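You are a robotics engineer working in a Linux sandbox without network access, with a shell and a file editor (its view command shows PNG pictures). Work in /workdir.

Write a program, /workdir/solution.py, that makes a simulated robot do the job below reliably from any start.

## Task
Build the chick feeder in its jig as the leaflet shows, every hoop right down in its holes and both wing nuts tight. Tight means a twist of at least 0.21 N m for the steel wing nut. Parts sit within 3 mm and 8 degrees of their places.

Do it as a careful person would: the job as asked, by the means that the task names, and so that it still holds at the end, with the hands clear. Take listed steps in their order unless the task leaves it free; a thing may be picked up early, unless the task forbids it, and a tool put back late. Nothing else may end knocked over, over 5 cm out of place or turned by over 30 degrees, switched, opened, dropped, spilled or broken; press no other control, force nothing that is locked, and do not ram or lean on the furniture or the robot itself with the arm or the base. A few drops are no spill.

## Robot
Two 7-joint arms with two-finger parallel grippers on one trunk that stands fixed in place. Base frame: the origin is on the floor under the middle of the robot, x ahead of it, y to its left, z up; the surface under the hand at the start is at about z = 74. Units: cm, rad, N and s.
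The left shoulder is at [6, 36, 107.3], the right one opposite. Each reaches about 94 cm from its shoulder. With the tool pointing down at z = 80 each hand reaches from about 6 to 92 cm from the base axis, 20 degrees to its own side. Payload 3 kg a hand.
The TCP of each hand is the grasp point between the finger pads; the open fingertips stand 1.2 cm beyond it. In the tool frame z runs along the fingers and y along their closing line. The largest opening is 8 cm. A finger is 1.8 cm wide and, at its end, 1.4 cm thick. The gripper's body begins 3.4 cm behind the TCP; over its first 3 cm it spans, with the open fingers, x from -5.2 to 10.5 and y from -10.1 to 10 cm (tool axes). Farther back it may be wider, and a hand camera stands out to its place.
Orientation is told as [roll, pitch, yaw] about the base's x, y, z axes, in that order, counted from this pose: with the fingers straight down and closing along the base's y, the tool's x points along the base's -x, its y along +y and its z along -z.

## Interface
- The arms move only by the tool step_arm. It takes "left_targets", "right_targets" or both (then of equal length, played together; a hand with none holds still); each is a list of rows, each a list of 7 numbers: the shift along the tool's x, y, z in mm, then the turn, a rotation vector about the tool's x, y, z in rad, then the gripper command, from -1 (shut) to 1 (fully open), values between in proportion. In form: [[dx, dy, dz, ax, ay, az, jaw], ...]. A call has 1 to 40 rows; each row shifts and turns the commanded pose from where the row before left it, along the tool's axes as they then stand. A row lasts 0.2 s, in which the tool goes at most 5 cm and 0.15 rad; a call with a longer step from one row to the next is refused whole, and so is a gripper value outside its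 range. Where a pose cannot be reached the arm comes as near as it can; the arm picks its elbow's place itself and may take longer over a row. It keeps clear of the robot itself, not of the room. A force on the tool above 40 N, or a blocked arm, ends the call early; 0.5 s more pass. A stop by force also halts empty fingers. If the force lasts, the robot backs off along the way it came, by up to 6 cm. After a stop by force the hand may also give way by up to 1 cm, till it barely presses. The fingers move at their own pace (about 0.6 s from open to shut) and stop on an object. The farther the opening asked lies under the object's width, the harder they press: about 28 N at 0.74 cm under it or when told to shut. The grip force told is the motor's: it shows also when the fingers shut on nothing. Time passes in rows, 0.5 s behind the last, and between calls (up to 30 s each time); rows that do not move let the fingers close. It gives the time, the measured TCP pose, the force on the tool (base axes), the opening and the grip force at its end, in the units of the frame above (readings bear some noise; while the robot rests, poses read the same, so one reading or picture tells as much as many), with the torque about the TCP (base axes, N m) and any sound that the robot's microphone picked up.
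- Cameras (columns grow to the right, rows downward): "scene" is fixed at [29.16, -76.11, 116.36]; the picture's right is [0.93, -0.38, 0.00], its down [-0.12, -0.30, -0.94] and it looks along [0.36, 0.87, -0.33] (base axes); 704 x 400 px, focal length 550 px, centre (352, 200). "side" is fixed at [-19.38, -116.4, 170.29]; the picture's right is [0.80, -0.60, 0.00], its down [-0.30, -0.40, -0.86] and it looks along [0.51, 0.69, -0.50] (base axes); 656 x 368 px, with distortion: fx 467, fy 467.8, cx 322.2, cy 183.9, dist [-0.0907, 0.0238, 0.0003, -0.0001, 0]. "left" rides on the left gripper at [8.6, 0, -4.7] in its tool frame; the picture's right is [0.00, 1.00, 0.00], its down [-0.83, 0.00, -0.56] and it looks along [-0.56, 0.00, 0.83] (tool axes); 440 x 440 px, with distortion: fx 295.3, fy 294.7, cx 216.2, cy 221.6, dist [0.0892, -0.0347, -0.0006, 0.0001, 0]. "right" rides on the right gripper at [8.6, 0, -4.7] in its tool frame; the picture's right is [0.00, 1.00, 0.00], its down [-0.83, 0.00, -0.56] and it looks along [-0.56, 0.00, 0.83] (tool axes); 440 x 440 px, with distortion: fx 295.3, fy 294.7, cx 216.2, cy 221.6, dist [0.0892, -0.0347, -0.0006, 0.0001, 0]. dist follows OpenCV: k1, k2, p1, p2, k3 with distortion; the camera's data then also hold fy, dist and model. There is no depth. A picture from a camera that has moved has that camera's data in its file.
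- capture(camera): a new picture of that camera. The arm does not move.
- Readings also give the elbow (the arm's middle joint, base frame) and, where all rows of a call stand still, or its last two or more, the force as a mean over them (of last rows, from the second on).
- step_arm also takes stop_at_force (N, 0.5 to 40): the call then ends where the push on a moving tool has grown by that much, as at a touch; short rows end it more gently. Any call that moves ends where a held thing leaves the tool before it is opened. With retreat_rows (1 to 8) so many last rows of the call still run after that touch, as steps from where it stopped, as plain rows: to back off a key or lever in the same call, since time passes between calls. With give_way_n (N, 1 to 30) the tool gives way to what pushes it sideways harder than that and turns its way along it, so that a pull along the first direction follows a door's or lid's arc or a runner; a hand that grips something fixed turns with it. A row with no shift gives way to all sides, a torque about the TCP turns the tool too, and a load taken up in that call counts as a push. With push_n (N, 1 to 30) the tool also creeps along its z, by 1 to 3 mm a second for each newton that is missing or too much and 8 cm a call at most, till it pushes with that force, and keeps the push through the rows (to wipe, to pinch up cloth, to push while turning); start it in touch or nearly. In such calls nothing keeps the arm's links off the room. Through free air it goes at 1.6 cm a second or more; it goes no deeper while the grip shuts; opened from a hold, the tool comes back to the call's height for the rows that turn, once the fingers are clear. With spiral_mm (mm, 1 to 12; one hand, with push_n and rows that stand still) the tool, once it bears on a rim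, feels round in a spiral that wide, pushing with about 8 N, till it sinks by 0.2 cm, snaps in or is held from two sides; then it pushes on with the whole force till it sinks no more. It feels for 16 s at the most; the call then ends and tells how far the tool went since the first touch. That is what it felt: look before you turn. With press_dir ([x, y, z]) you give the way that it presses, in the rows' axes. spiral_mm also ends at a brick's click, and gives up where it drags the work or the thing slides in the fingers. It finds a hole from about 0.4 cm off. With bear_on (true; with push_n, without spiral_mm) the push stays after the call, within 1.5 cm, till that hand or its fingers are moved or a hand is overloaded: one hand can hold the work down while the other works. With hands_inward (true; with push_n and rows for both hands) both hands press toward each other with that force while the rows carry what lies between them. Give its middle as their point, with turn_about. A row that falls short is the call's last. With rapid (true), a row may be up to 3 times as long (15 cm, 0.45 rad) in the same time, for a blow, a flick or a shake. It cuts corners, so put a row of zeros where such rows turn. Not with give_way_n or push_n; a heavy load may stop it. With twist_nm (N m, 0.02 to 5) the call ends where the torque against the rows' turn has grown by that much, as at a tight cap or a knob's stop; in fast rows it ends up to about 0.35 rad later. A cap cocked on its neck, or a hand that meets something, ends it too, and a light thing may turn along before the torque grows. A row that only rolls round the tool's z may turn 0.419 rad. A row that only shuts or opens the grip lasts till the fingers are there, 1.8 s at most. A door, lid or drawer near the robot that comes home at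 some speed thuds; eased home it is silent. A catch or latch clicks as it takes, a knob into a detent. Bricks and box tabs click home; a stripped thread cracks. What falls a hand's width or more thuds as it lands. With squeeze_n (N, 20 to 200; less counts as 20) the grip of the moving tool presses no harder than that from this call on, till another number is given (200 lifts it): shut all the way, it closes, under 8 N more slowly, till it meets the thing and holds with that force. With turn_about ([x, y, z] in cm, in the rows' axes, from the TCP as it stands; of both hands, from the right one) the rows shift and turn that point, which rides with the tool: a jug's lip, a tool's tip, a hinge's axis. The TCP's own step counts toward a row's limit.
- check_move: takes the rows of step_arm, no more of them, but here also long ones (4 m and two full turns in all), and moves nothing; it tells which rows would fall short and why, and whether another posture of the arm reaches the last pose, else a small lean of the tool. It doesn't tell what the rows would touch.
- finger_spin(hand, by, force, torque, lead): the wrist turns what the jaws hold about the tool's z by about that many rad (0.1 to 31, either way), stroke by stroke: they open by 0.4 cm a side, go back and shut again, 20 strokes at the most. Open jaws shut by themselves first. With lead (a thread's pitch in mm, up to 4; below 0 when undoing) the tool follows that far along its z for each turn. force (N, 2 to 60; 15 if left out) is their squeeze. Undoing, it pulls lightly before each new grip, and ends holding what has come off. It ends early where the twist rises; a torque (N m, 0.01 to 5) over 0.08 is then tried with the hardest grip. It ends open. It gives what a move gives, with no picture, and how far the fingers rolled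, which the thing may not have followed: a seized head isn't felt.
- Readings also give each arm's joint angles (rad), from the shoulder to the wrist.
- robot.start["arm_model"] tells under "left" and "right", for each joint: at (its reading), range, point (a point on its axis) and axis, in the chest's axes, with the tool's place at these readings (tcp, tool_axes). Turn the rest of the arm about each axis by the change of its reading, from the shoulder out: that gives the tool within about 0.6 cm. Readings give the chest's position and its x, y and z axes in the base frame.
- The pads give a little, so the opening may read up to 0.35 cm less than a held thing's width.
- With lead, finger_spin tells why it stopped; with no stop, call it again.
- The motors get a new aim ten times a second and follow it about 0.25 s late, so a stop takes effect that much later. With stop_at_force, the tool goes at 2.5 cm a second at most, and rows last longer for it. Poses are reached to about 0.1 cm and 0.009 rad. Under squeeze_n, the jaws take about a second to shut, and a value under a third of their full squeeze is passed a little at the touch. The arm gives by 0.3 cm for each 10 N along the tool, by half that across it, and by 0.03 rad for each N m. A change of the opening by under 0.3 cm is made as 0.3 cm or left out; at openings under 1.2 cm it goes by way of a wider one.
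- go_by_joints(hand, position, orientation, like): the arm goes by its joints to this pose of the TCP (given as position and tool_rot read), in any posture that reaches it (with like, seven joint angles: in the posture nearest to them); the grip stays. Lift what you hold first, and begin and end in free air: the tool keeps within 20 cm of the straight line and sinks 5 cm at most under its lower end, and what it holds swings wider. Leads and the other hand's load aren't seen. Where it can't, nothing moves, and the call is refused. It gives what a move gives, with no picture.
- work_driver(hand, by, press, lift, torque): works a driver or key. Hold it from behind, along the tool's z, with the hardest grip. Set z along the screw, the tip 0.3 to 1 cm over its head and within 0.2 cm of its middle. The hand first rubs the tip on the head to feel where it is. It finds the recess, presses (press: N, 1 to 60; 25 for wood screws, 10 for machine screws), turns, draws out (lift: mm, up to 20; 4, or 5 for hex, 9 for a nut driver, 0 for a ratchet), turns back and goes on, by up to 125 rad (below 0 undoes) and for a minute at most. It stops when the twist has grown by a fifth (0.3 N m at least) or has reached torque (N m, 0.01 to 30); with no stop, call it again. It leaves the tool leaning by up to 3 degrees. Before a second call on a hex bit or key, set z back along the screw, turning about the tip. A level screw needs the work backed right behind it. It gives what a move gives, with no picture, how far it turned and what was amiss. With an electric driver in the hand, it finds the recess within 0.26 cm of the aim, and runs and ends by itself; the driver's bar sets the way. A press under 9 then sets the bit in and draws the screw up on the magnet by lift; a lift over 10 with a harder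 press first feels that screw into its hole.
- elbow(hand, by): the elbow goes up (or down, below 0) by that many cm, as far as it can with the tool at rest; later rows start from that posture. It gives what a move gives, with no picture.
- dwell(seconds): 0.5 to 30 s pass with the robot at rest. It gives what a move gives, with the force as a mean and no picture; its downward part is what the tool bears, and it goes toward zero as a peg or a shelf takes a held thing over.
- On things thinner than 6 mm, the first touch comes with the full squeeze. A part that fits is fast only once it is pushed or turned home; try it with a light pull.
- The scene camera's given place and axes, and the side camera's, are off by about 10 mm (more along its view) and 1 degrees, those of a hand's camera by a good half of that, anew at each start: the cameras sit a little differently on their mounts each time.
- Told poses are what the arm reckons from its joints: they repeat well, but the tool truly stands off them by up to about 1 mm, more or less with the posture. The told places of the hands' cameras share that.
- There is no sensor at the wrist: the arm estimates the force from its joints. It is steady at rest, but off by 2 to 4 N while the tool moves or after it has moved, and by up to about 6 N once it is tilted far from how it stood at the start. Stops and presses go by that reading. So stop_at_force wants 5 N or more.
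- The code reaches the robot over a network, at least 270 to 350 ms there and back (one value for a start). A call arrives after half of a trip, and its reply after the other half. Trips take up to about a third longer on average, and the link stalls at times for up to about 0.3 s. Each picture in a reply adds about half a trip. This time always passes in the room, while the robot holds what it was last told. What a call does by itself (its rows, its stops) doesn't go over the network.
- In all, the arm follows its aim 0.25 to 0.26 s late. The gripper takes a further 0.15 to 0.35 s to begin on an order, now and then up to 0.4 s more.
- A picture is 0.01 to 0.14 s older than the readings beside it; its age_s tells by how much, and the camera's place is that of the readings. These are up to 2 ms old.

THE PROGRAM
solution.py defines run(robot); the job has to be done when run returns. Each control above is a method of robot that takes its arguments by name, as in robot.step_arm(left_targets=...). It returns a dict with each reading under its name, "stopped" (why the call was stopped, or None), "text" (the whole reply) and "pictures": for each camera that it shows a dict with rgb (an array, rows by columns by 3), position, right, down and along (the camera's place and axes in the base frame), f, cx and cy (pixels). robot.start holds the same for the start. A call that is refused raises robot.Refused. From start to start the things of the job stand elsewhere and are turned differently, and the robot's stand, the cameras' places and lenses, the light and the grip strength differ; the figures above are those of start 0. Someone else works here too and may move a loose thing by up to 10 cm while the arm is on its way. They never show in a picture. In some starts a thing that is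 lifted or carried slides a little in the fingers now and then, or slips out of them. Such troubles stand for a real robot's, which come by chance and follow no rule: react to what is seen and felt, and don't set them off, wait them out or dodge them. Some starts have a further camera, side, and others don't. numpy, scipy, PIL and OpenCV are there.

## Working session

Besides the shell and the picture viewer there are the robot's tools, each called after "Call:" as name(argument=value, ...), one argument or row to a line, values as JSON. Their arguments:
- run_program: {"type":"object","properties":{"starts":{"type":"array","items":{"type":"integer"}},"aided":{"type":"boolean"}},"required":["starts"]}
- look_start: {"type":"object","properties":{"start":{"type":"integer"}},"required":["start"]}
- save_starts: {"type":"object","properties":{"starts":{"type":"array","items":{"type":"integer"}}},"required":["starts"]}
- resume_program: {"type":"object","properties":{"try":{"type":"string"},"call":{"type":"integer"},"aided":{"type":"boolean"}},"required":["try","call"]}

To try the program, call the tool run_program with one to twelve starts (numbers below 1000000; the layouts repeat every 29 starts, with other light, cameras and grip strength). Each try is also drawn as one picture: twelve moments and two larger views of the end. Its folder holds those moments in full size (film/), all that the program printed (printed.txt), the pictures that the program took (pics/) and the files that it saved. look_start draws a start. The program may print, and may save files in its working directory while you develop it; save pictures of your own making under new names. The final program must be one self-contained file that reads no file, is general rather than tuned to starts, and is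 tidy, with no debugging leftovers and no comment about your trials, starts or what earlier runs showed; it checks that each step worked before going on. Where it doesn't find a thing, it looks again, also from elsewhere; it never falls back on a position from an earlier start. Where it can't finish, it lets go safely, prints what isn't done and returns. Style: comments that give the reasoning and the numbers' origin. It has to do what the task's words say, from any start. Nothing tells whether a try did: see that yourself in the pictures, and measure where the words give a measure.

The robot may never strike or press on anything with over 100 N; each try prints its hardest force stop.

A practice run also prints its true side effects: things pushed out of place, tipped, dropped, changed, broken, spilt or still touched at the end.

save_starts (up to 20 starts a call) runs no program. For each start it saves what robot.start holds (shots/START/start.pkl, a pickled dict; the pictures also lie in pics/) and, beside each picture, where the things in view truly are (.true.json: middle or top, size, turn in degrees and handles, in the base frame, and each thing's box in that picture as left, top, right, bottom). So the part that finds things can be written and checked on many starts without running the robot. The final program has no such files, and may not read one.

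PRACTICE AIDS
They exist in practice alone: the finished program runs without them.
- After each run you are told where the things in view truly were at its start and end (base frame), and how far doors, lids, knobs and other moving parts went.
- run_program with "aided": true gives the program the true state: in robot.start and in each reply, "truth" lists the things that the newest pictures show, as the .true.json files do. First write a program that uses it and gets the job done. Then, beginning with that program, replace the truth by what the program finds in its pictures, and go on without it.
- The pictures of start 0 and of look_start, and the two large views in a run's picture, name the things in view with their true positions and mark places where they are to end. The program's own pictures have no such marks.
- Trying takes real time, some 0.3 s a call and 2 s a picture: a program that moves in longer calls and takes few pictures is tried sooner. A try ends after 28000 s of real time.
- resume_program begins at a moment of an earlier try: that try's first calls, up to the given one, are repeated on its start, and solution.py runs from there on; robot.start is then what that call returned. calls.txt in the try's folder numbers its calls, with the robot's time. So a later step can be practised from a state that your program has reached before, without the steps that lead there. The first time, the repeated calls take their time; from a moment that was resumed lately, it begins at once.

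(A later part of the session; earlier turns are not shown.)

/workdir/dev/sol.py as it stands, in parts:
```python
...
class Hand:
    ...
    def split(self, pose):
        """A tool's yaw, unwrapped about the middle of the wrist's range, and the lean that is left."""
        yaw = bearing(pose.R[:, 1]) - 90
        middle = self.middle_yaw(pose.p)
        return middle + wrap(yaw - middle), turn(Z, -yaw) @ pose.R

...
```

```bash
cd /workdir && cat src/70_nuts.py
```

```text
# ------------------------------------------------------------- the wing nuts

BETWEEN_TIPS = WING_LEVEL * Z


def resting(R):
    """A nut with some axes that rests on the level z = 0, with the middle of its wing tips over the origin."""
    points = (NUT.outline.points - BETWEEN_TIPS) @ R.T
    return Pose(-R @ BETWEEN_TIPS - points[:, 2].min() * Z, R)


# It stands, lies with its wings level, lies rolled onto either wing, or lies on both wings with its base up.
STANDING, LYING, *ASKEW = [resting(turn(X, tilt) @ turn(Z, spin))
                           for tilt, spin in ((0, 0), (90, 0), (90, 19), (90, -19), (117, 0))]
# To stand it up, a hand takes it by its wing tips and pitches over by more than 55 degrees; from within
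# 36 degrees of upright it falls onto its base.  Pairs of pitches for taking and for letting go:
# A rolled nut has one tip on the bench, which only the whole lower edge of a pad catches.
TURN_UP = {"level": [(-8, 56), (0, 60), (6, 64)], "rolled": [(0, 58), (0, 62)], "base up": [(-25, 60)]}
# A nut may lie so near the jig that the fingers only fit if they take it with part of their width.
ANY_WAY = list(itertools.product(range(0, 360, 15), (-24, -17, -9, 0, 8, 16, 26, 38), (0, -0.4, 0.4, -0.65, 0.65)))
LAST_WAYS = ANY_WAY + list(itertools.product(range(0, 360, 15), (-30, 48), (0, -0.4, 0.4)))


def off_the_bench(rest, ways, opening=4.2):
    """How to take a resting nut in some ways (yaw, pitch, aside): midway between the points that the pads will meet."""
    points, upright, found = rest(NUT.outline.points), rest.R[2, 2] > 0.7, []
    for yaw, pitch, aside in ways:
        along = points @ heading(yaw + 90)
        ends = [np.average(points, axis=0, weights=np.exp(k * along / 0.08)) for k in (-1, 1)]
        askew = abs((ends[1] - ends[0]) @ heading(yaw))
        middle = (ends[0] + ends[1]) / 2 + aside * heading(yaw)
        height = pad_height(pitch) + 0.3 * upright
        if np.ptp(along) < opening - 0.6:
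            found.append(grip_at(at_height(middle, height), yaw, pitch, 2 * askew + 10 * aside ** 2, rest))
    return Handling(found, opening, (1.0 if len(ways) > 1 else 2.5, 3.3), grounded=not upright)


def fit_nut(bench, nut, views, level):
    """The best (merit, pose) for a nut that stands or lies on a level, near where it is thought to be."""
    others, blockers, fits = bench.standing([nut]), bench.blockers([nut]), []
    # The sides of an upright nut mirror the wood; only what faces up looks like steel.
    tops = [piece[piece[:, 2] > low] for piece, low in zip(NUT_PIECES, (0.9, 1.6, 1.6))]
    for rest in [STANDING, LYING] + ASKEW:
        pieces, yaws = (tops, range(0, 180, 15)) if rest is STANDING else (NUT_PIECES, range(0, 360, 15))
        rests = [flat(level * Z, yaw) @ rest for yaw in yaws]
        for share, guess in match_shape(views, pieces, "steel", rests, nut.middle, 3.0, others)[:2]:
            place = lambda v: sliding(guess)(v).nudged([0, 0, 0, 0, 0, np.radians(v[3])]).shifted(v[4] * Z)
            spin = 6 if abs(rest.R[2, 2]) < 0.1 else 0.01
            pose, edges = fit_outline(views, NUT.outline, place, np.array([0.1, 0.1, 6, spin, 0.05]), (5, 3, 2, 1.5),
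                                      lambda pose: NUT.solids(pose) + blockers)
            fits.append((edges + 0.2 * share, pose))
    note(f"study {[round(float(f[0]), 2) for f in fits]}")
    return max(fits, key=lambda fit: fit[0])


def study_nut(bench, nut):
    """Finds out from close by where a nut is.  Returns how it rests, or None if it is not there."""
    hand, middle = nearest_hand(bench, nut.middle), nut.middle
    level, merit = hand.trough.p[2] - RIM, 0
    if not on_feeder(bench, middle):
        middle = at_height(middle, bench.height + 0.7)
        merit, pose = fit_nut(bench, nut, close_looks(bench, hand, nut, middle), level)
    if merit < 0.78:                     # nuts reach 0.9 and more, other things 0.7 at the most
        # It may have fallen onto the feeder, against something or onto its wing tips.
        nut.part = NUT
        merit, pose = comb(bench, nut, close_looks(bench, hand, nut, middle, 3), middle, (2.5, 2.5, 0.8))
        if merit < (0.6 if on_feeder(bench, pose.p) else 0.7):   # on steel its edges are fainter
            return None
        level = max(level, pose(NUT.outline.points)[:, 2].min())
    note(f"  {hand.side} {np.round(pose(Z), 1)} {np.round(pose.R[2], 2)} level {level - bench.height:.2f} {[(t['centre'], t['tilt']) for t in truths(hand, 'nut') if norm(t['centre'] - pose.p) < 3]}")
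    rest = resting(turn(Z, -pose.yaw) @ pose.R)
    nut.part, nut.pose = NUT, flat(at_height(pose(BETWEEN_TIPS), level), pose.yaw) @ rest
    return rest


def on_stud(bench, nut, hand):
    """Whether a nut that has slipped has dropped right onto the stud on a hand's side, over its bracket."""
    stud = bench.trough.pose(SEATS["nut"][hand is bench.right][0].p)
    return (norm(nut.pose.p - stud) < 0.5 and nut.pose.R[2, 2] > 0.9
            and any(t.name == "bracket" and norm(t.pose.p - stud) < 1.5 for t in bench.things))


def stand_up(bench, nut, hand):
    """Moves and turns a nut until it stands upright where a hand can take it.  Returns False if it is hemmed in."""
    to_stud = STANDING, HANDLING["nut"], [hand]
    to_turn = LYING, off_the_bench(LYING, [(90, -25, 0)]), bench.hands
    for _ in range(8):
        rest, choices = study_nut(bench, nut), []
        if rest is None:
            raise Mishap(nut, "is not where it seemed to be")
        upright = rest.R[2, 2] > 0.7
        handy = upright and ease(bench, nut.pose, HANDLING["nut"], [hand], beside_feeder(bench, nut)) < 2.5
        if handy or on_stud(bench, nut, hand):
            return True
        if not upright:
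            spots = free_spots(bench, nut, *to_stud, otherwise=6)
            for take, leave in TURN_UP["base up" if rest.R[2, 2] < -0.2 else "rolled" if abs(rest.R[2, 0]) > 0.12 else "level"]:
                handling = off_the_bench(rest, [(90, take, 0)])
                release = raised(resting(turn(X, take - leave) @ rest.R), handling.grips[0][1], handling.opening)
                targets = [(cost + (leave - 56) / 3, spot @ release) for cost, spot in spots]
                choices.append((plan(bench, [nut], handling, targets), handling, targets))
        choices = [choice for choice in choices if choice[0] and choice[0][0] < 15]
        if not choices:
            # It is only moved for now, to where there is room for the next step.
            targets = [(cost, spot @ rest) for cost, spot in free_spots(bench, nut, *(to_stud if upright else to_turn))]
            for ways, opening in ((ANY_WAY, 4.2), (LAST_WAYS, 3.7), (LAST_WAYS, 2.8)):
                handling = off_the_bench(rest, ways, opening)
                choices = [(plan(bench, [nut], handling, targets), handling, targets)]
                if choices[0][0]:
                    break
            else:
                if make_room(bench, nut):
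                    continue
                return False
        best = min(choices, key=lambda choice: choice[0][0])
        note(f"plan nut move {best[0][1].side} {best[0][0]:.1f} {len(best[1].grips)} to {np.round(best[0][4].p)} {best[0][4].yaw:.0f}")
        relocate(bench, *best)
    return False


def stand_nuts_up(bench):
    """Done before all else, as the hoops would bar the way to a nut that lies beside the jig."""
    done = []

    def stand_next_up(hand):
        nut = loose(bench, "nut", done)[0]
        stand_up(bench, nut, hand)
        done.append(nut)

    for hand in bench.hands:
        persist(bench, lambda: stand_next_up(hand))


class Spanner:
    """A hand at a stud.  It leans away from the bracket, which lets it swing 45 degrees to either side."""

    SWING, OPENING = 45, 3.9
    TIGHT = 0.21                         # N m, as asked
    TRAVEL, TURNS = 0.58, 6              # from the thread's start down to the bracket; M6 has a pitch of 1 mm

    def __init__(self, bench, hand, nut):
        self.bench, self.hand, self.nut = bench, hand, nut
        self.start = nut.seat.p          # where the nut met the thread
        self.swing, self.turned, self.sunk = 0.0, 0.0, 0.0

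    @property
    def yaw(self):
        return self.hand.trough.yaw + (180 if self.start[0] > 0 else 0)

    def tool(self, swing, rise=0.0):
        # The pads span the wing tips and the top of the body; 2.5 mm inward, their lowest corner clears the jig.
        R = down(self.yaw + swing, NUT_PITCH)
        pad = self.hand.trough(self.start) + (1.5 - 0.75 * self.sunk + rise) * Z + 0.25 * heading(self.yaw + swing)
        return Pose(pad - R @ PAD, R)

    def turn_to(self, swing, step=8.0, **options):
        swings = np.linspace(self.swing, swing, int(np.ceil(abs(swing - self.swing) / step)) + 1)[1:]
        stopped = self.hand.follow([self.tool(s) for s in swings], **options)
        self.swing = wrap(self.hand.split(self.hand.pose)[0] - self.yaw) if stopped else swing
        return stopped

    def look(self):
        """A picture from above the nut."""
        bench, hand, lifted = self.bench, self.hand, self.tool(self.swing, 2.5)
        hand.jaw = self.OPENING
        if norm(hand.aim.p - lifted.p) < 3:
            hand.follow(hand.line(lifted, 1.0) + hand.swing(self.tool(0, 5), lifted))
        else:
            bench.travel(hand, self.tool(0, 5))
        self.swing = 0.0
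        return look_at_work(bench, hand, None)[0]

    def wings(self):
        """The swing at which the pads are parallel to the nut's wings."""
        bench, hand, nut, view = self.bench, self.hand, self.nut, self.look()
        blockers = bench.blockers([nut])
        boxes, fits = (lambda pose: NUT.solids(pose) + blockers), []
        guesses = [hand.trough @ flat(self.start - self.sunk * Z, yaw) for yaw in range(0, 180, 10)]
        for guess in sorted(guesses, key=lambda pose: -support([view], NUT.outline.placed(pose), boxes(pose), 3)[0])[:4]:
            fits.append(fit_outline([view], NUT.outline, lambda v: sliding(guess)(v).shifted(v[3] * Z),
                                    np.array([0.08, 0.08, 5, 0.08]), (5, 3, 2, 1.5), boxes))
        pose, _ = max(fits, key=lambda fit: fit[1])
        note(f"wings {[round(f[1], 2) for f in fits]} {np.round(hand.trough.inv()(pose.p) - self.start, 2)} {pose.yaw:.0f} {[(t['centre'], t['yaw'], t['tilt']) for t in truths(hand, 'nut') if norm(t['centre'] - nut.pose.p) < 3]}")
        return wrap(pose.yaw - self.yaw - 40, 180) + 40

    def shut(self):
        """False if the jaws have missed the nut: its body is 1.4 cm across, the stud 0.6."""
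        self.hand.grip(0)
        missed = self.hand.opening < 1.0
        if missed:
            note(f"missed {self.hand.opening}")
            self.hand.grip(self.OPENING)
        return not missed

    def come_down(self, swing):
        self.hand.follow(self.hand.swing(self.tool(swing, 2.5)))
        self.hand.settle(self.tool(swing))
        self.swing = swing

    def spin_down(self, turns):
        """Quarter turns, on the wing tips and on the body by turns, until the nut has made so many in all."""
        misses = 0
        for _ in range(4 * self.TURNS):
            # The nut runs a degree or two ahead in each stroke, and 15 degrees off its tips slip from the pads:
            # so the hand looks at it again after each turn.  It was put on with its wings at 90 degrees.
            wings = self.wings()
            self.turned += wrap(90 - self.turned - wings, 180)
            self.come_down(min(wrap(wings - 5, 90) + 5, self.SWING))
            for stroke in range(4):
                if stroke:
                    self.turn_to(self.SWING - 1)
                start, left = self.swing, 360 * turns - self.turned
                misses = 0 if self.shut() else misses + 1
                if misses:
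                    break
                self.sunk = self.TRAVEL * min((self.turned + 90) / (360 * self.TURNS), 1)
                stiff = left < 5 or self.turn_to(max(-self.SWING, start - left), twist_nm=0.45)
                note(f"stroke {self.turned:.0f} {start:.0f}->{self.swing:.0f} w {self.hand.opening} M {self.hand.moment[2]:.2f} F {self.hand.force}")
                self.hand.grip(self.OPENING)
                self.turned += start - self.swing
                if stiff or self.turned > 360 * turns - 5:
                    return
            if misses == 3:
                self.look()
                self.nut.seat = None
                raise Mishap(self.nut, "is not on its stud")

    def tighten(self):
        """Short strokes, in which the pads' edges drive the wings, until the nut has more than once withstood the twist asked."""
        hand, excess = self.hand, 0.0
        for _ in range(50):
            # The edges meet the wings 33 degrees past parallel; 15 degrees on, a fast nut has pried the jaws open.
            self.come_down(float(np.clip(self.wings() - 20, 28 - self.SWING, self.SWING)))
            if not self.shut():
                continue
            note(f"tighten {self.swing:.0f} w {hand.opening}")
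            self.turn_to(self.swing - 28, 3, twist_nm=0.9)
            loaded = hand.moment[2]
            note(f"    loaded {self.swing:.0f} w {hand.opening} F {hand.force}")
            hand.grip(self.OPENING)
            # The told moment is off by up to 0.2 N m after a move, but the same before and after letting go.
            # What noise is left, 0.1 N m, is outweighed by adding up how far the strokes went past the mark.
            excess += max(loaded - hand.moment[2] - self.TIGHT, 0)
            note(f"    twist {loaded - hand.moment[2]:.2f}")
            if excess > 0.8:
                self.sunk = self.TRAVEL
                self.nut.seat = flat(self.start - self.TRAVEL * Z, self.wings() + self.yaw - hand.trough.yaw)
                return
        raise Trouble("the nut does not get tight")


def screw_on(bench, hand, seats):
    """Puts a nut on the stud on a hand's side and tightens it."""
    handling = HANDLING["nut"]
    # One that has fallen near this stud comes first, as it may lie in the way there.
    nut = min(loose(bench, "nut"), key=lambda nut: (norm(nut.pose.p - hand.trough(seats[0].p)) > 7, nut.pose.R[2, 2] < 0.7,
                                                    ease(bench, nut.pose, handling, [hand], bench.cloud())))
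    upright = stand_up(bench, nut, hand)
    if on_stud(bench, nut, hand):
        nut.seat = seats[0]
    else:
        choice = upright and plan_seating(bench, [nut], seats, [hand])
        if not choice:
            raise Mishap(nut, "is out of the hand's reach")
        pick(bench, hand, nut, choice[2], handling)
        insert(bench, hand, choice[3], handling)
    mark(bench, "screw")
    spanner = Spanner(bench, hand, nut)
    spanner.spin_down(spanner.TURNS - 0.5)
    mark(bench, "tighten")
    # The strokes jog the trough, and the bracket creeps round its stud: it is set square while it still turns freely.
    bracket = min((t for t in bench.things if t.name == "bracket"), key=lambda t: norm(t.pose.p - nut.pose.p))
    make_sure(bench, hand, bracket, lambda: [spanner.look()])
    spanner.spin_down(spanner.TURNS)
    spanner.tighten()
    pose, _ = as_built(bench, hand, bracket, [spanner.look()])
    bracket.seat = flat(bracket.seat.p, pose.yaw - hand.trough.yaw)
```

```bash
cd /workdir && cat src/75_recover.py src/90_run.py
```

```text
# ------------------------------------------------------------ after a mishap

def nut_places(bench, near):
    """Pairs (part, pose) for a lost nut, the likeliest first: on the bench near a place, on the feeder, anywhere."""
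    def spots(views, area, count):
        return ((NUT_SPOT, pose) for pose in itertools.islice(iter(lambda: recognise(bench, views, "nut", area), None), count))

    yield from spots(*look_around(bench, near, 18), 2)
    nut = Thing("nut", NUT, None)
    for place in sorted(bench.trough.pose([[x, 0, FLOOR + 0.7] for x in (-STUD, -8, 0, 8, STUD)]), key=lambda p: norm(p - near)):
        if norm((place - near)[:2]) < 30:
            views = close_looks(bench, nearest_hand(bench, place), nut, place, 3, 19)
            merit, pose = comb(bench, nut, views, place, (7, 4.5, 1.2))
            if merit > 0.6:
                yield NUT, pose
    for views in surveys(bench):
        yield from spots(views, WORK_AREA, 3)


def find_nut(bench, near):
    """Adds a lost nut to the bench again.  False if it is not to be found."""
    found, wrong = False, []
    for part, pose in nut_places(bench, near):
        nut = bench.add("nut", part, pose)
        found = study_nut(bench, nut) is not None
        if found:
            break
        wrong.append(nut)                # it stays for now, so that the search passes over it
    bench.things = [t for t in bench.things if t not in wrong]
    return found


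def resting_on(part, R):
    """A part with some axes that rests on the level z = 0, with its middle over the origin."""
    return Pose(-R @ part.centre - ((part.cloud - part.centre) @ R[2]).min() * Z, R)


def all_round(points, closing):
    """Grips on some points of a part, from all sides, with the jaws closing along one of its axes."""
    axes = Rotation.align_vectors([closing], [Y])[0].as_matrix()
    turns = [axes @ turn(Y, angle) @ turn(Z, flip) for angle in range(0, 360, 10) for flip in (0, 180)]
    return [(0, Pose(point - R @ PAD, R).inv()) for point in points for R in turns]


# How a fallen thing may be taken, and the ways in which it can rest, in the order of the regrips that they still need.
FALLEN = {
    "bracket": ([Handling(all_round([[UPRIGHT, y, z] for y in (-1.3, 1.3) for z in (3, 5.5, 8, 9.8)], X)
                          + all_round([[x, y, 0.1] for x in (-1.5, 0.9) for y in (-1.2, 1.2)], Z), 2.6, (0.04, 0.45)),
                 Handling(all_round([[UPRIGHT, 0, z] for z in (3, 5.5, 8, 9.8)]
                                    + [[x, 0, 0.1] for x in (-1.5, 0.9)], Y), 6.0, (3.6, 4.3))],
                [[np.eye(3)], [turn(X, 90), turn(X, -90)], [turn(Y, -90), turn(Y, 116)]]),
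    "bar": ([Handling([grip for closing, up in ((Y, Z), (Z, Y))
                       for grip in all_round([x * X + k * 0.3 * up for x in (-6, -2, 2, 6) for k in (-1, 1)], closing)],
                      3.4, (1.3, 2.5))],
            [[turn(X, roll) for roll in range(0, 360, 90)]])}


def regrips_needed(bench, thing):
    """Its rank among the ways to rest; one more than the last if it leans, or if a bar is not on the bench."""
    ranks = FALLEN[thing.name][1]
    raised = thing.name == "bar" and thing.middle[2] > bench.height + BAR_HALF + 0.4
    return next((rank for rank, rests in enumerate(ranks)
                 if not raised and any(R[2] @ thing.pose.R[2] > np.cos(np.radians(8)) for R in rests)), len(ranks))


def onward(handlings, rest, better):
    """A dozen of the grips with which a hand, by leaning over, can turn a thing from one rest into one of some better ones."""
    def suits(hold, pose, opening):
        tool = pose @ hold.inv()
        return tool.R[2, 2] < -0.48 and abs(tool.R[2, 1]) < 0.1 and raised(pose, hold, opening).p[2] < pose.p[2] + 0.15

    def suitable(handling):
        return [(cost, hold) for cost, hold in handling.grips
                if suits(hold, rest, handling.opening) and any(suits(hold, other, handling.opening) for other in better)]

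    handling = max(handlings, key=lambda handling: len(suitable(handling)))
    found = suitable(handling)
    return Handling(found[::len(found) // 24 * 2 + 1], handling.opening, handling.width)


def regrip(bench, thing, been):
    """Brings a fallen thing to a better rest, or else clear of the poses it has been in: to where the next step is easiest."""
    handlings, ranks = FALLEN[thing.name]
    targets, better = [], []
    for rank, axes in enumerate(ranks[:regrips_needed(bench, thing) + 1]):
        rests = [resting_on(thing.part, R) for R in axes]
        for rest in rests:
            next_step = onward(handlings, rest, better) if better else HANDLING[thing.name]
            spots = [(cost + 10 * rank, spot @ rest) for cost, spot in free_spots(bench, thing, rest, next_step, bench.hands, 7)]
            targets += [(cost, pose) for cost, pose in spots
                        if all(norm(pose.p - old.p) > 4 * len(been) or angle_between(pose.R, old.R) > 20 for old in been)][:80]
        better += rests
    targets.sort(key=lambda target: target[0])
    choices = [(plan(bench, [thing], handling, targets), handling) for handling in handlings]
    choice, handling = min(choices, key=lambda found: found[0][0] if found[0] else np.inf)
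    if choice is None:
        raise Trouble(f"no hand can get at the fallen {thing.name}")
    note(f"regrip {choice[1].side} {choice[0]:.1f} rank {regrips_needed(bench, thing)} open {handling.opening} at {np.round(choice[3].inv()(PAD), 1)} z {np.round((thing.pose @ choice[3].inv()).R[:, 2], 2)} -> {np.round((choice[4] @ choice[3].inv()).R[:, 2], 2)} {np.round(choice[4].p)} {np.round(choice[4].R[2], 1)}")
    relocate(bench, choice, handling, targets)


def sightings(bench, thing, last, likely):
    """Poses in which a fallen thing may show from afar: the best few near its last place, then clear ones farther off."""
    # A bracket may bounce some 30 cm.  Up to 14 cm off the pictures' middle its merit is over 0.65, a wrong one's under 0.6.
    grid = [np.array([x, y, 0]) for x in (40, 60, 78) for y in range(-44, 45, 22)] if thing.name == "bracket" else []
    farther = sorted((place for place in grid if 10 < norm((place - last)[:2]) < 45), key=lambda place: norm(place - last))
    for near in [last] + farther:
        views, area = look_around(bench, near, 25)
        fits = seek(bench, thing, views, near, 28, likely)
        guesses = [pose for merit, pose in fits if near is last or merit > 0.6]
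        if near is last and thing.name in LOOKS:
            guesses.insert(0, recognise(bench, views, thing.name, area))
        middles = []
        for guess in filter(None, guesses):
            if len(middles) < 4 and all(norm(guess(thing.part.centre) - other) > 4 for other in middles):
                middles.append(guess(thing.part.centre))
                yield guess


def find_fallen(bench, thing):
    """Finds a thing that may lie anyhow, and notes its pose.  False if it does not."""
    last, likely = thing.middle, [thing.pose] + [bench.trough.pose @ seats[0] for seats in empty_seats(bench, thing.name)]
    thing.pose, best = None, (0.48, None)
    for guess in sightings(bench, thing, last, likely):
        thing.pose = guess               # for now, so that the hand keeps clear of it
        middle, distance = thing.middle, 19 if thing.name in ("partition", "hoop") else 24
        close = close_looks(bench, nearest_hand(bench, middle), thing, middle, 3, distance)
        best = max([best] + seek(bench, thing, close, middle, 8, [guess] + likely)[:1], key=lambda fit: fit[0])
        thing.pose = None
        if best[0] > 0.66:
            break
    # Of the poses that look the same, the one that is nearest to upright.
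    same = {"partition": [Pose([0, 0, -PARTITION_HEIGHT], turn(X, 180))],
            "bar": [Pose([0, 0, 0], turn(X, roll)) for roll in (90, 180, 270)]}.get(thing.name, [])
    thing.pose = best[1] and max([best[1]] + [best[1] @ other for other in same], key=lambda pose: pose.R[2, 2])
    note(f"fallen {thing.name} {best[0]:.2f} {thing.pose and (np.round(thing.middle, 1), np.round(thing.pose.R[2], 2))} {[(t['centre'], t['yaw'], t['tilt']) for h in bench.hands for t in truths(h, thing.name) if thing.pose and norm(t['centre'] - thing.middle) < 4][:1]}")
    return thing.pose is not None


def find_again(bench, thing):
    """Forgets where a thing was and looks for it, near there and else everywhere; if it has fallen over, sets it up."""
    if thing.holder or thing.name in STOCK:
        holder, count = thing.holder or thing, sum(t.name == thing.name for t in bench.things)
        bench.things = [t for t in bench.things if holder not in (t, t.holder)]
        views, area = look_around(bench, holder.pose.p, 14)
        if not identify(bench, views, holder.name, area) and survey(bench, [holder.name]):
            raise Trouble(f"the {holder.name} is not to be found")
        if sum(t.name == thing.name for t in bench.things) >= count:
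            return
        thing = bench.add(thing.name, thing.part, thing.pose)
    if thing.name == "nut":
        bench.things.remove(thing)
        found = find_nut(bench, thing.middle)
    else:
        been = []
        for _ in range(7):
            found = find_fallen(bench, thing)
            if not found or thing.name not in FALLEN or not regrips_needed(bench, thing):
                break
            been.append(thing.pose)
            try:
                regrip(bench, thing, been)
            except Mishap as mishap:
                print(f"{mishap}: looking again")
        if not found:
            bench.things.remove(thing)
            found = thing.name in LOOKS and not survey(bench, [thing.name])
    if not found:
        raise Trouble(f"the {thing.name} is not to be found")


def loose(bench, kind, but=()):
    """The things of a kind that are not built in yet, from left to right.  If none is known, one is looked for."""
    for _ in range(2):
        things = [t for t in bench.things if t.name == kind and t.seat is None and t not in but]
        if things:
            return sorted(things, key=lambda t: -t.pose.p[1])
        holders = [t for t in bench.things if t.name in STOCK and STOCK[t.name][0] == kind]
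        if holders:
            find_again(bench, holders[0])
        else:
            survey(bench, [next((holder for holder in STOCK if STOCK[holder][0] == kind), kind)])
    raise Trouble(f"there is no {kind} left to be seen")


def persist(bench, step, tries=8):
    """Does a step; after a mishap it finds the thing anew and starts the step over."""
    for _ in range(tries):
        mark(bench, "step")
        try:
            return step()
        except Mishap as mishap:
            print(f"{mishap}: looking again")
            note(f"MISHAP {mishap}")
            find_again(bench, mishap.thing)
    raise Trouble(f"a step went wrong {tries} times")

# ------------------------------------------------------------------- the job

def prepare(bench):
    """Calibrates both cameras and finds every part."""
    trough = None
    for hand in bench.hands:
        hand.move(Pose(at_height(hand.aim.p, max(hand.aim.p[2], BENCH + 26)), hand.aim.R))
    for hand in (bench.right, bench.left):
        other = bench.other(hand)
        other.follow(other.swing(bench.parking(other)))
        calibrate(hand, trough or find_trough(hand))
        trough = hand.trough
    bench.height = (bench.left.trough.p[2] + bench.right.trough.p[2]) / 2 - RIM
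    bench.trough = bench.add("trough", TROUGH, trough)
    bench.trough.seat = Pose([0, 0, 0])
    survey(bench, ["leaflet", "rack", "block", "bar", "bracket", "bracket", "nut", "nut"])


def build_in(bench, kind, seats):
    """Puts a thing of some kind into one of some equally good seats."""
    # Hoops go from left to right on the bench as on the trough, so each arm works on its own side.
    things, handling = loose(bench, kind)[:1 if kind == "hoop" else None], HANDLING[kind]
    choice = plan_seating(bench, things, seats)
    if choice is None and (kind == "bar" and draw_out(bench, things[0]) or make_room(bench, things[0])
                           or kind == "bracket" and hand_over(bench, things[0], seats[0])):
        choice = plan_seating(bench, things, seats)
    if choice is None:
        raise Mishap(things[0], "is out of the hands' reach")
    hand, thing, hold, seat = choice
    pick(bench, hand, thing, hold, handling)
    insert(bench, hand, seat, handling)
    above = hand.aim

    def look():
        if norm(hand.aim.p - above.p) > 1:
            bench.travel(hand, above)
        return look_at_work(bench, hand, watch_from(bench, hand, thing, seat) if handling.watched else None)

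    if not make_sure(bench, hand, thing, look):
        thing.seat = None
        raise Mishap(thing, "is not in its place")


def crooked_hoops(bench):
    """Pairs of a hoop that has fallen over in its holes and how far its top stands from its place, along the trough."""
    leans = []
    for hand in bench.hands:
        views = close_looks(bench, hand, bench.trough, hand.trough([5.6 * hand.sign, 0, 2]), 2, 19)
        for view in views:
            follow_trough(bench, hand, view, bench.blockers([bench.trough]))
        for hoop in bench.things:
            if hoop.name == "hoop" and hoop.seat is not None and hoop.seat.p[0] * hand.sign > 0:
                pose, share = as_built(bench, hand, hoop, views)
                if share < 0.5:          # in its place it shows two thirds of its outline and more
                    hoop.seat = None
                    raise Mishap(hoop, "has been knocked out of its holes")
                leans.append((hoop, hand.trough.inv()(pose.p)[0] - hoop.seat.p[0]))
    return [(hoop, lean) for hoop, lean in leans if abs(lean) > 0.45]


def tip_hoop(bench, hoop, lean):
    """Lays the fingertips on a leaning hoop and draws it just past upright, where the holes' other wall holds it.

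    Shutting the jaws on it would jog the trough and fell the others.
    """
    # Its top stands 6.5 mm off when it has fallen over, and at most 1 mm on the far side once it is upright.
    start = 0.65 * np.sign(lean)
    touch = hoop.seat.p + [start - 0.3 * np.sign(hoop.seat.p[0]), 0, 0.15 + FINGERTIP]
    cloud = bench.cloud([hoop])
    higher = cloud[cloud[:, 2] > hoop.top + 0.5]
    hand, tool = min(((hand, hand.trough @ Pose(touch, down(yaw))) for hand in bench.hands for yaw in (0, 180)),
                     key=lambda way: effort(bench, *way, 0, higher) + norm(way[0].aim.p - way[1].p) / 20)
    hand.jaw = 0.0
    drag(bench, hand, tool, hand.trough.R[:, 0] * (-0.22 * np.sign(lean) - start), 0.16)


def set_hoops_right(bench):
    """The work on the nuts jogs the trough, and the hoops fall over as far as their holes let them: 7.7 degrees."""
    for seats in empty_seats(bench, "hoop"):
        build_in(bench, "hoop", seats)
    for _ in range(6):
        crooked = crooked_hoops(bench)
        if not crooked:
            return
        for hoop, lean in crooked:
            tip_hoop(bench, hoop, lean)


def lay_bar(bench):
    """Lays the bar in the forks as they now stand.  It bars the way to the hoops, so they are seen to first."""
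    one, other = (t.seat([UPRIGHT, 0, SLOT_BOTTOM + PIN_RADIUS]) for t in bench.things if t.name == "bracket")
    seats = either_way(flat((one + other) / 2, bearing(one - other)))
    for again in (False, True, True):
        if again:                        # laying it has jogged a hoop over, so it goes back onto the bench
            bar = next(t for t in bench.things if t.name == "bar")
            bar.seat = None
            find_again(bench, bar)
        set_hoops_right(bench)
        persist(bench, lambda: build_in(bench, "bar", seats))
        if not crooked_hoops(bench):
            return
    print("some hoops still lean as far as their holes let them")


def stand_clear(bench):
    """Puts down whatever a hand still holds, and takes both hands away from the work."""
    for hand in bench.hands:
        try:
            if hand.held:
                put_aside(bench, hand)
            bench.park(hand)
        except (Trouble, Mishap, bench.robot.Refused) as trouble:
            print(f"the {hand.side} hand stays where it is: {trouble}")


def run(robot):
    bench = Bench(robot)
    steps = [("finding the parts", prepare, ()), ("standing the wing nuts up", stand_nuts_up, ())]
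    for kind in ("partition", "hoop", "bracket"):
        steps += [(f"{kind} {i + 1}", build_in, (kind, seats)) for i, seats in enumerate(SEATS[kind])]
    steps += [(f"{hand.side} wing nut", screw_on, (hand, seats)) for hand, seats in zip(bench.hands, SEATS["nut"])]
    steps += [("spinner bar", lay_bar, ())]
    try:
        while steps:
            _, step, arguments = steps[0]
            persist(bench, lambda: step(bench, *arguments))
            del steps[0]
        print("the chick feeder is built")
    except Exception as trouble:         # whatever it is, the hands still have to let go safely
        note(__import__("traceback").format_exc())
        print(f"{trouble}.  Not done: {', '.join(name for name, _, _ in steps)}")
    stand_clear(bench)
```

```bash
cd /workdir && tail -130 runs/063_start247/calls.txt | cut -c1-110 | awk 'NR%2==1' | head -70; ls runs/063_start247/pics | tail -70 | tr '\n' ' '
```

```text
773 1525.6 s step_arm
775 1559.5 s step_arm
777 1561.8 s step_arm
779 1563.9 s step_arm
781 1566.1 s step_arm
783 1568.4 s step_arm
785 1572.7 s step_arm
787 1576.6 s step_arm
789 1591.4 s step_arm
791 1596.0 s step_arm
793 1598.9 s step_arm
795 1610.5 s step_arm
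797 1614.8 s step_arm
799 1617.8 s step_arm
801 1651.7 s step_arm
803 1654.8 s step_arm
805 1657.5 s step_arm
807 1659.9 s step_arm
809 1662.2 s step_arm
811 1666.3 s step_arm
813 1670.1 s step_arm
815 1685.5 s step_arm
817 1689.9 s step_arm
819 1692.9 s step_arm
821 1704.4 s step_arm
823 1708.8 s step_arm
825 1711.8 s step_arm
827 1745.5 s step_arm
829 1748.4 s step_arm
831 1751.2 s step_arm
833 1754.7 s step_arm
835 1759.5 s step_arm
837 1761.7 s step_arm
839 1766.6 s step_arm
841 1770.4 s step_arm
843 1784.5 s step_arm
845 1788.9 s step_arm
847 1791.9 s step_arm
849 1803.4 s step_arm
851 1807.9 s step_arm
853 1810.8 s step_arm
855 1844.5 s step_arm
857 1846.7 s step_arm
859 1848.8 s step_arm
861 1851.2 s step_arm
863 1853.4 s step_arm
865 1857.7 s step_arm
867 1861.7 s step_arm
869 1876.1 s step_arm
871 1880.6 s step_arm
873 1883.7 s step_arm
875 1895.1 s step_arm
877 1899.5 s step_arm
879 1902.5 s step_arm
881 1936.5 s step_arm
883 1939.7 s step_arm
885 1942.4 s step_arm
887 1944.7 s step_arm
889 1947.7 s step_arm
891 1952.0 s step_arm
893 1955.9 s step_arm
895 1971.2 s step_arm
897 1975.7 s step_arm
899 1979.4 s step_arm
901 1989.0 s step_arm
894_right.json 894_right.png 896_right.json 896_right.png 900_right.json 900_right.png 902_right.json 902_right.png 904_right.json 904_right.png 906_right.json 906_right.png 908_right.json 908_right.png 910_right.json 910_right.png 912_right.json 912_right.png 914_right.json 914_right.png 916_right.json 916_right.png 918_right.json 918_right.png 921_right.json 921_right.png 923_right.json 923_right.png 925_right.json 925_right.png 927_right.json 927_right.png 929_right.json 929_right.png 931_right.json 931_right.png 933_right.json 933_right.png 935_right.json 935_right.png 937_right.json 937_right.png 939_right.json 939_right.png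 941_right.json 941_right.png 943_right.json 943_right.png 945_right.json 945_right.png 947_right.json 947_right.png 949_right.json 949_right.png 952_right.json 952_right.png 954_right.json 954_right.png 956_right.json 956_right.png 958_right.json 958_right.png 960_right.json 960_right.png 962_right.json 962_right.png 964_right.json 964_right.png 966_right.json 966_right.png 
```

```bash
cd /workdir && ls runs/063_start247/pics/*.png | awk -F/ '{print $NF}' | awk -F_ '$1>=715 && $1<=830' | tr '\n' ' '; python3 - <<'E'
from PIL import Image, ImageDraw
import glob
fs=sorted(glob.glob('/workdir/runs/063_start247/pics/*.png'))[-12:]
W=Image.new('RGB',(4*440,3*440))
for i,f in enumerate(fs):
    im=Image.open(f).convert('RGB'); ImageDraw.Draw(im).text((4,4),f.split('/')[-1],fill=(255,255,0)); W.paste(im,((i%4)*440,(i//4)*440))
W.save('/tmp/m247.png')
E
```

```text
720_left.png 728_left.png 730_left.png 732_right.png 734_right.png 736_right.png 740_right.png 744_right.png 748_right.png 750_right.png 753_right.png 755_right.png 757_right.png 762_right.png 764_right.png 766_right.png 768_right.png 770_right.png 772_right.png 774_right.png 776_right.png 778_right.png 780_right.png 783_right.png 786_right.png 788_right.png 790_right.png 792_right.png 794_right.png 796_right.png 798_right.png 800_right.png 802_right.png 804_right.png 806_right.png 808_right.png 811_right.png 813_right.png 815_right.png 817_right.png 819_right.png 821_right.png 823_right.png 825_right.png 827_right.png 829_right.png 
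```

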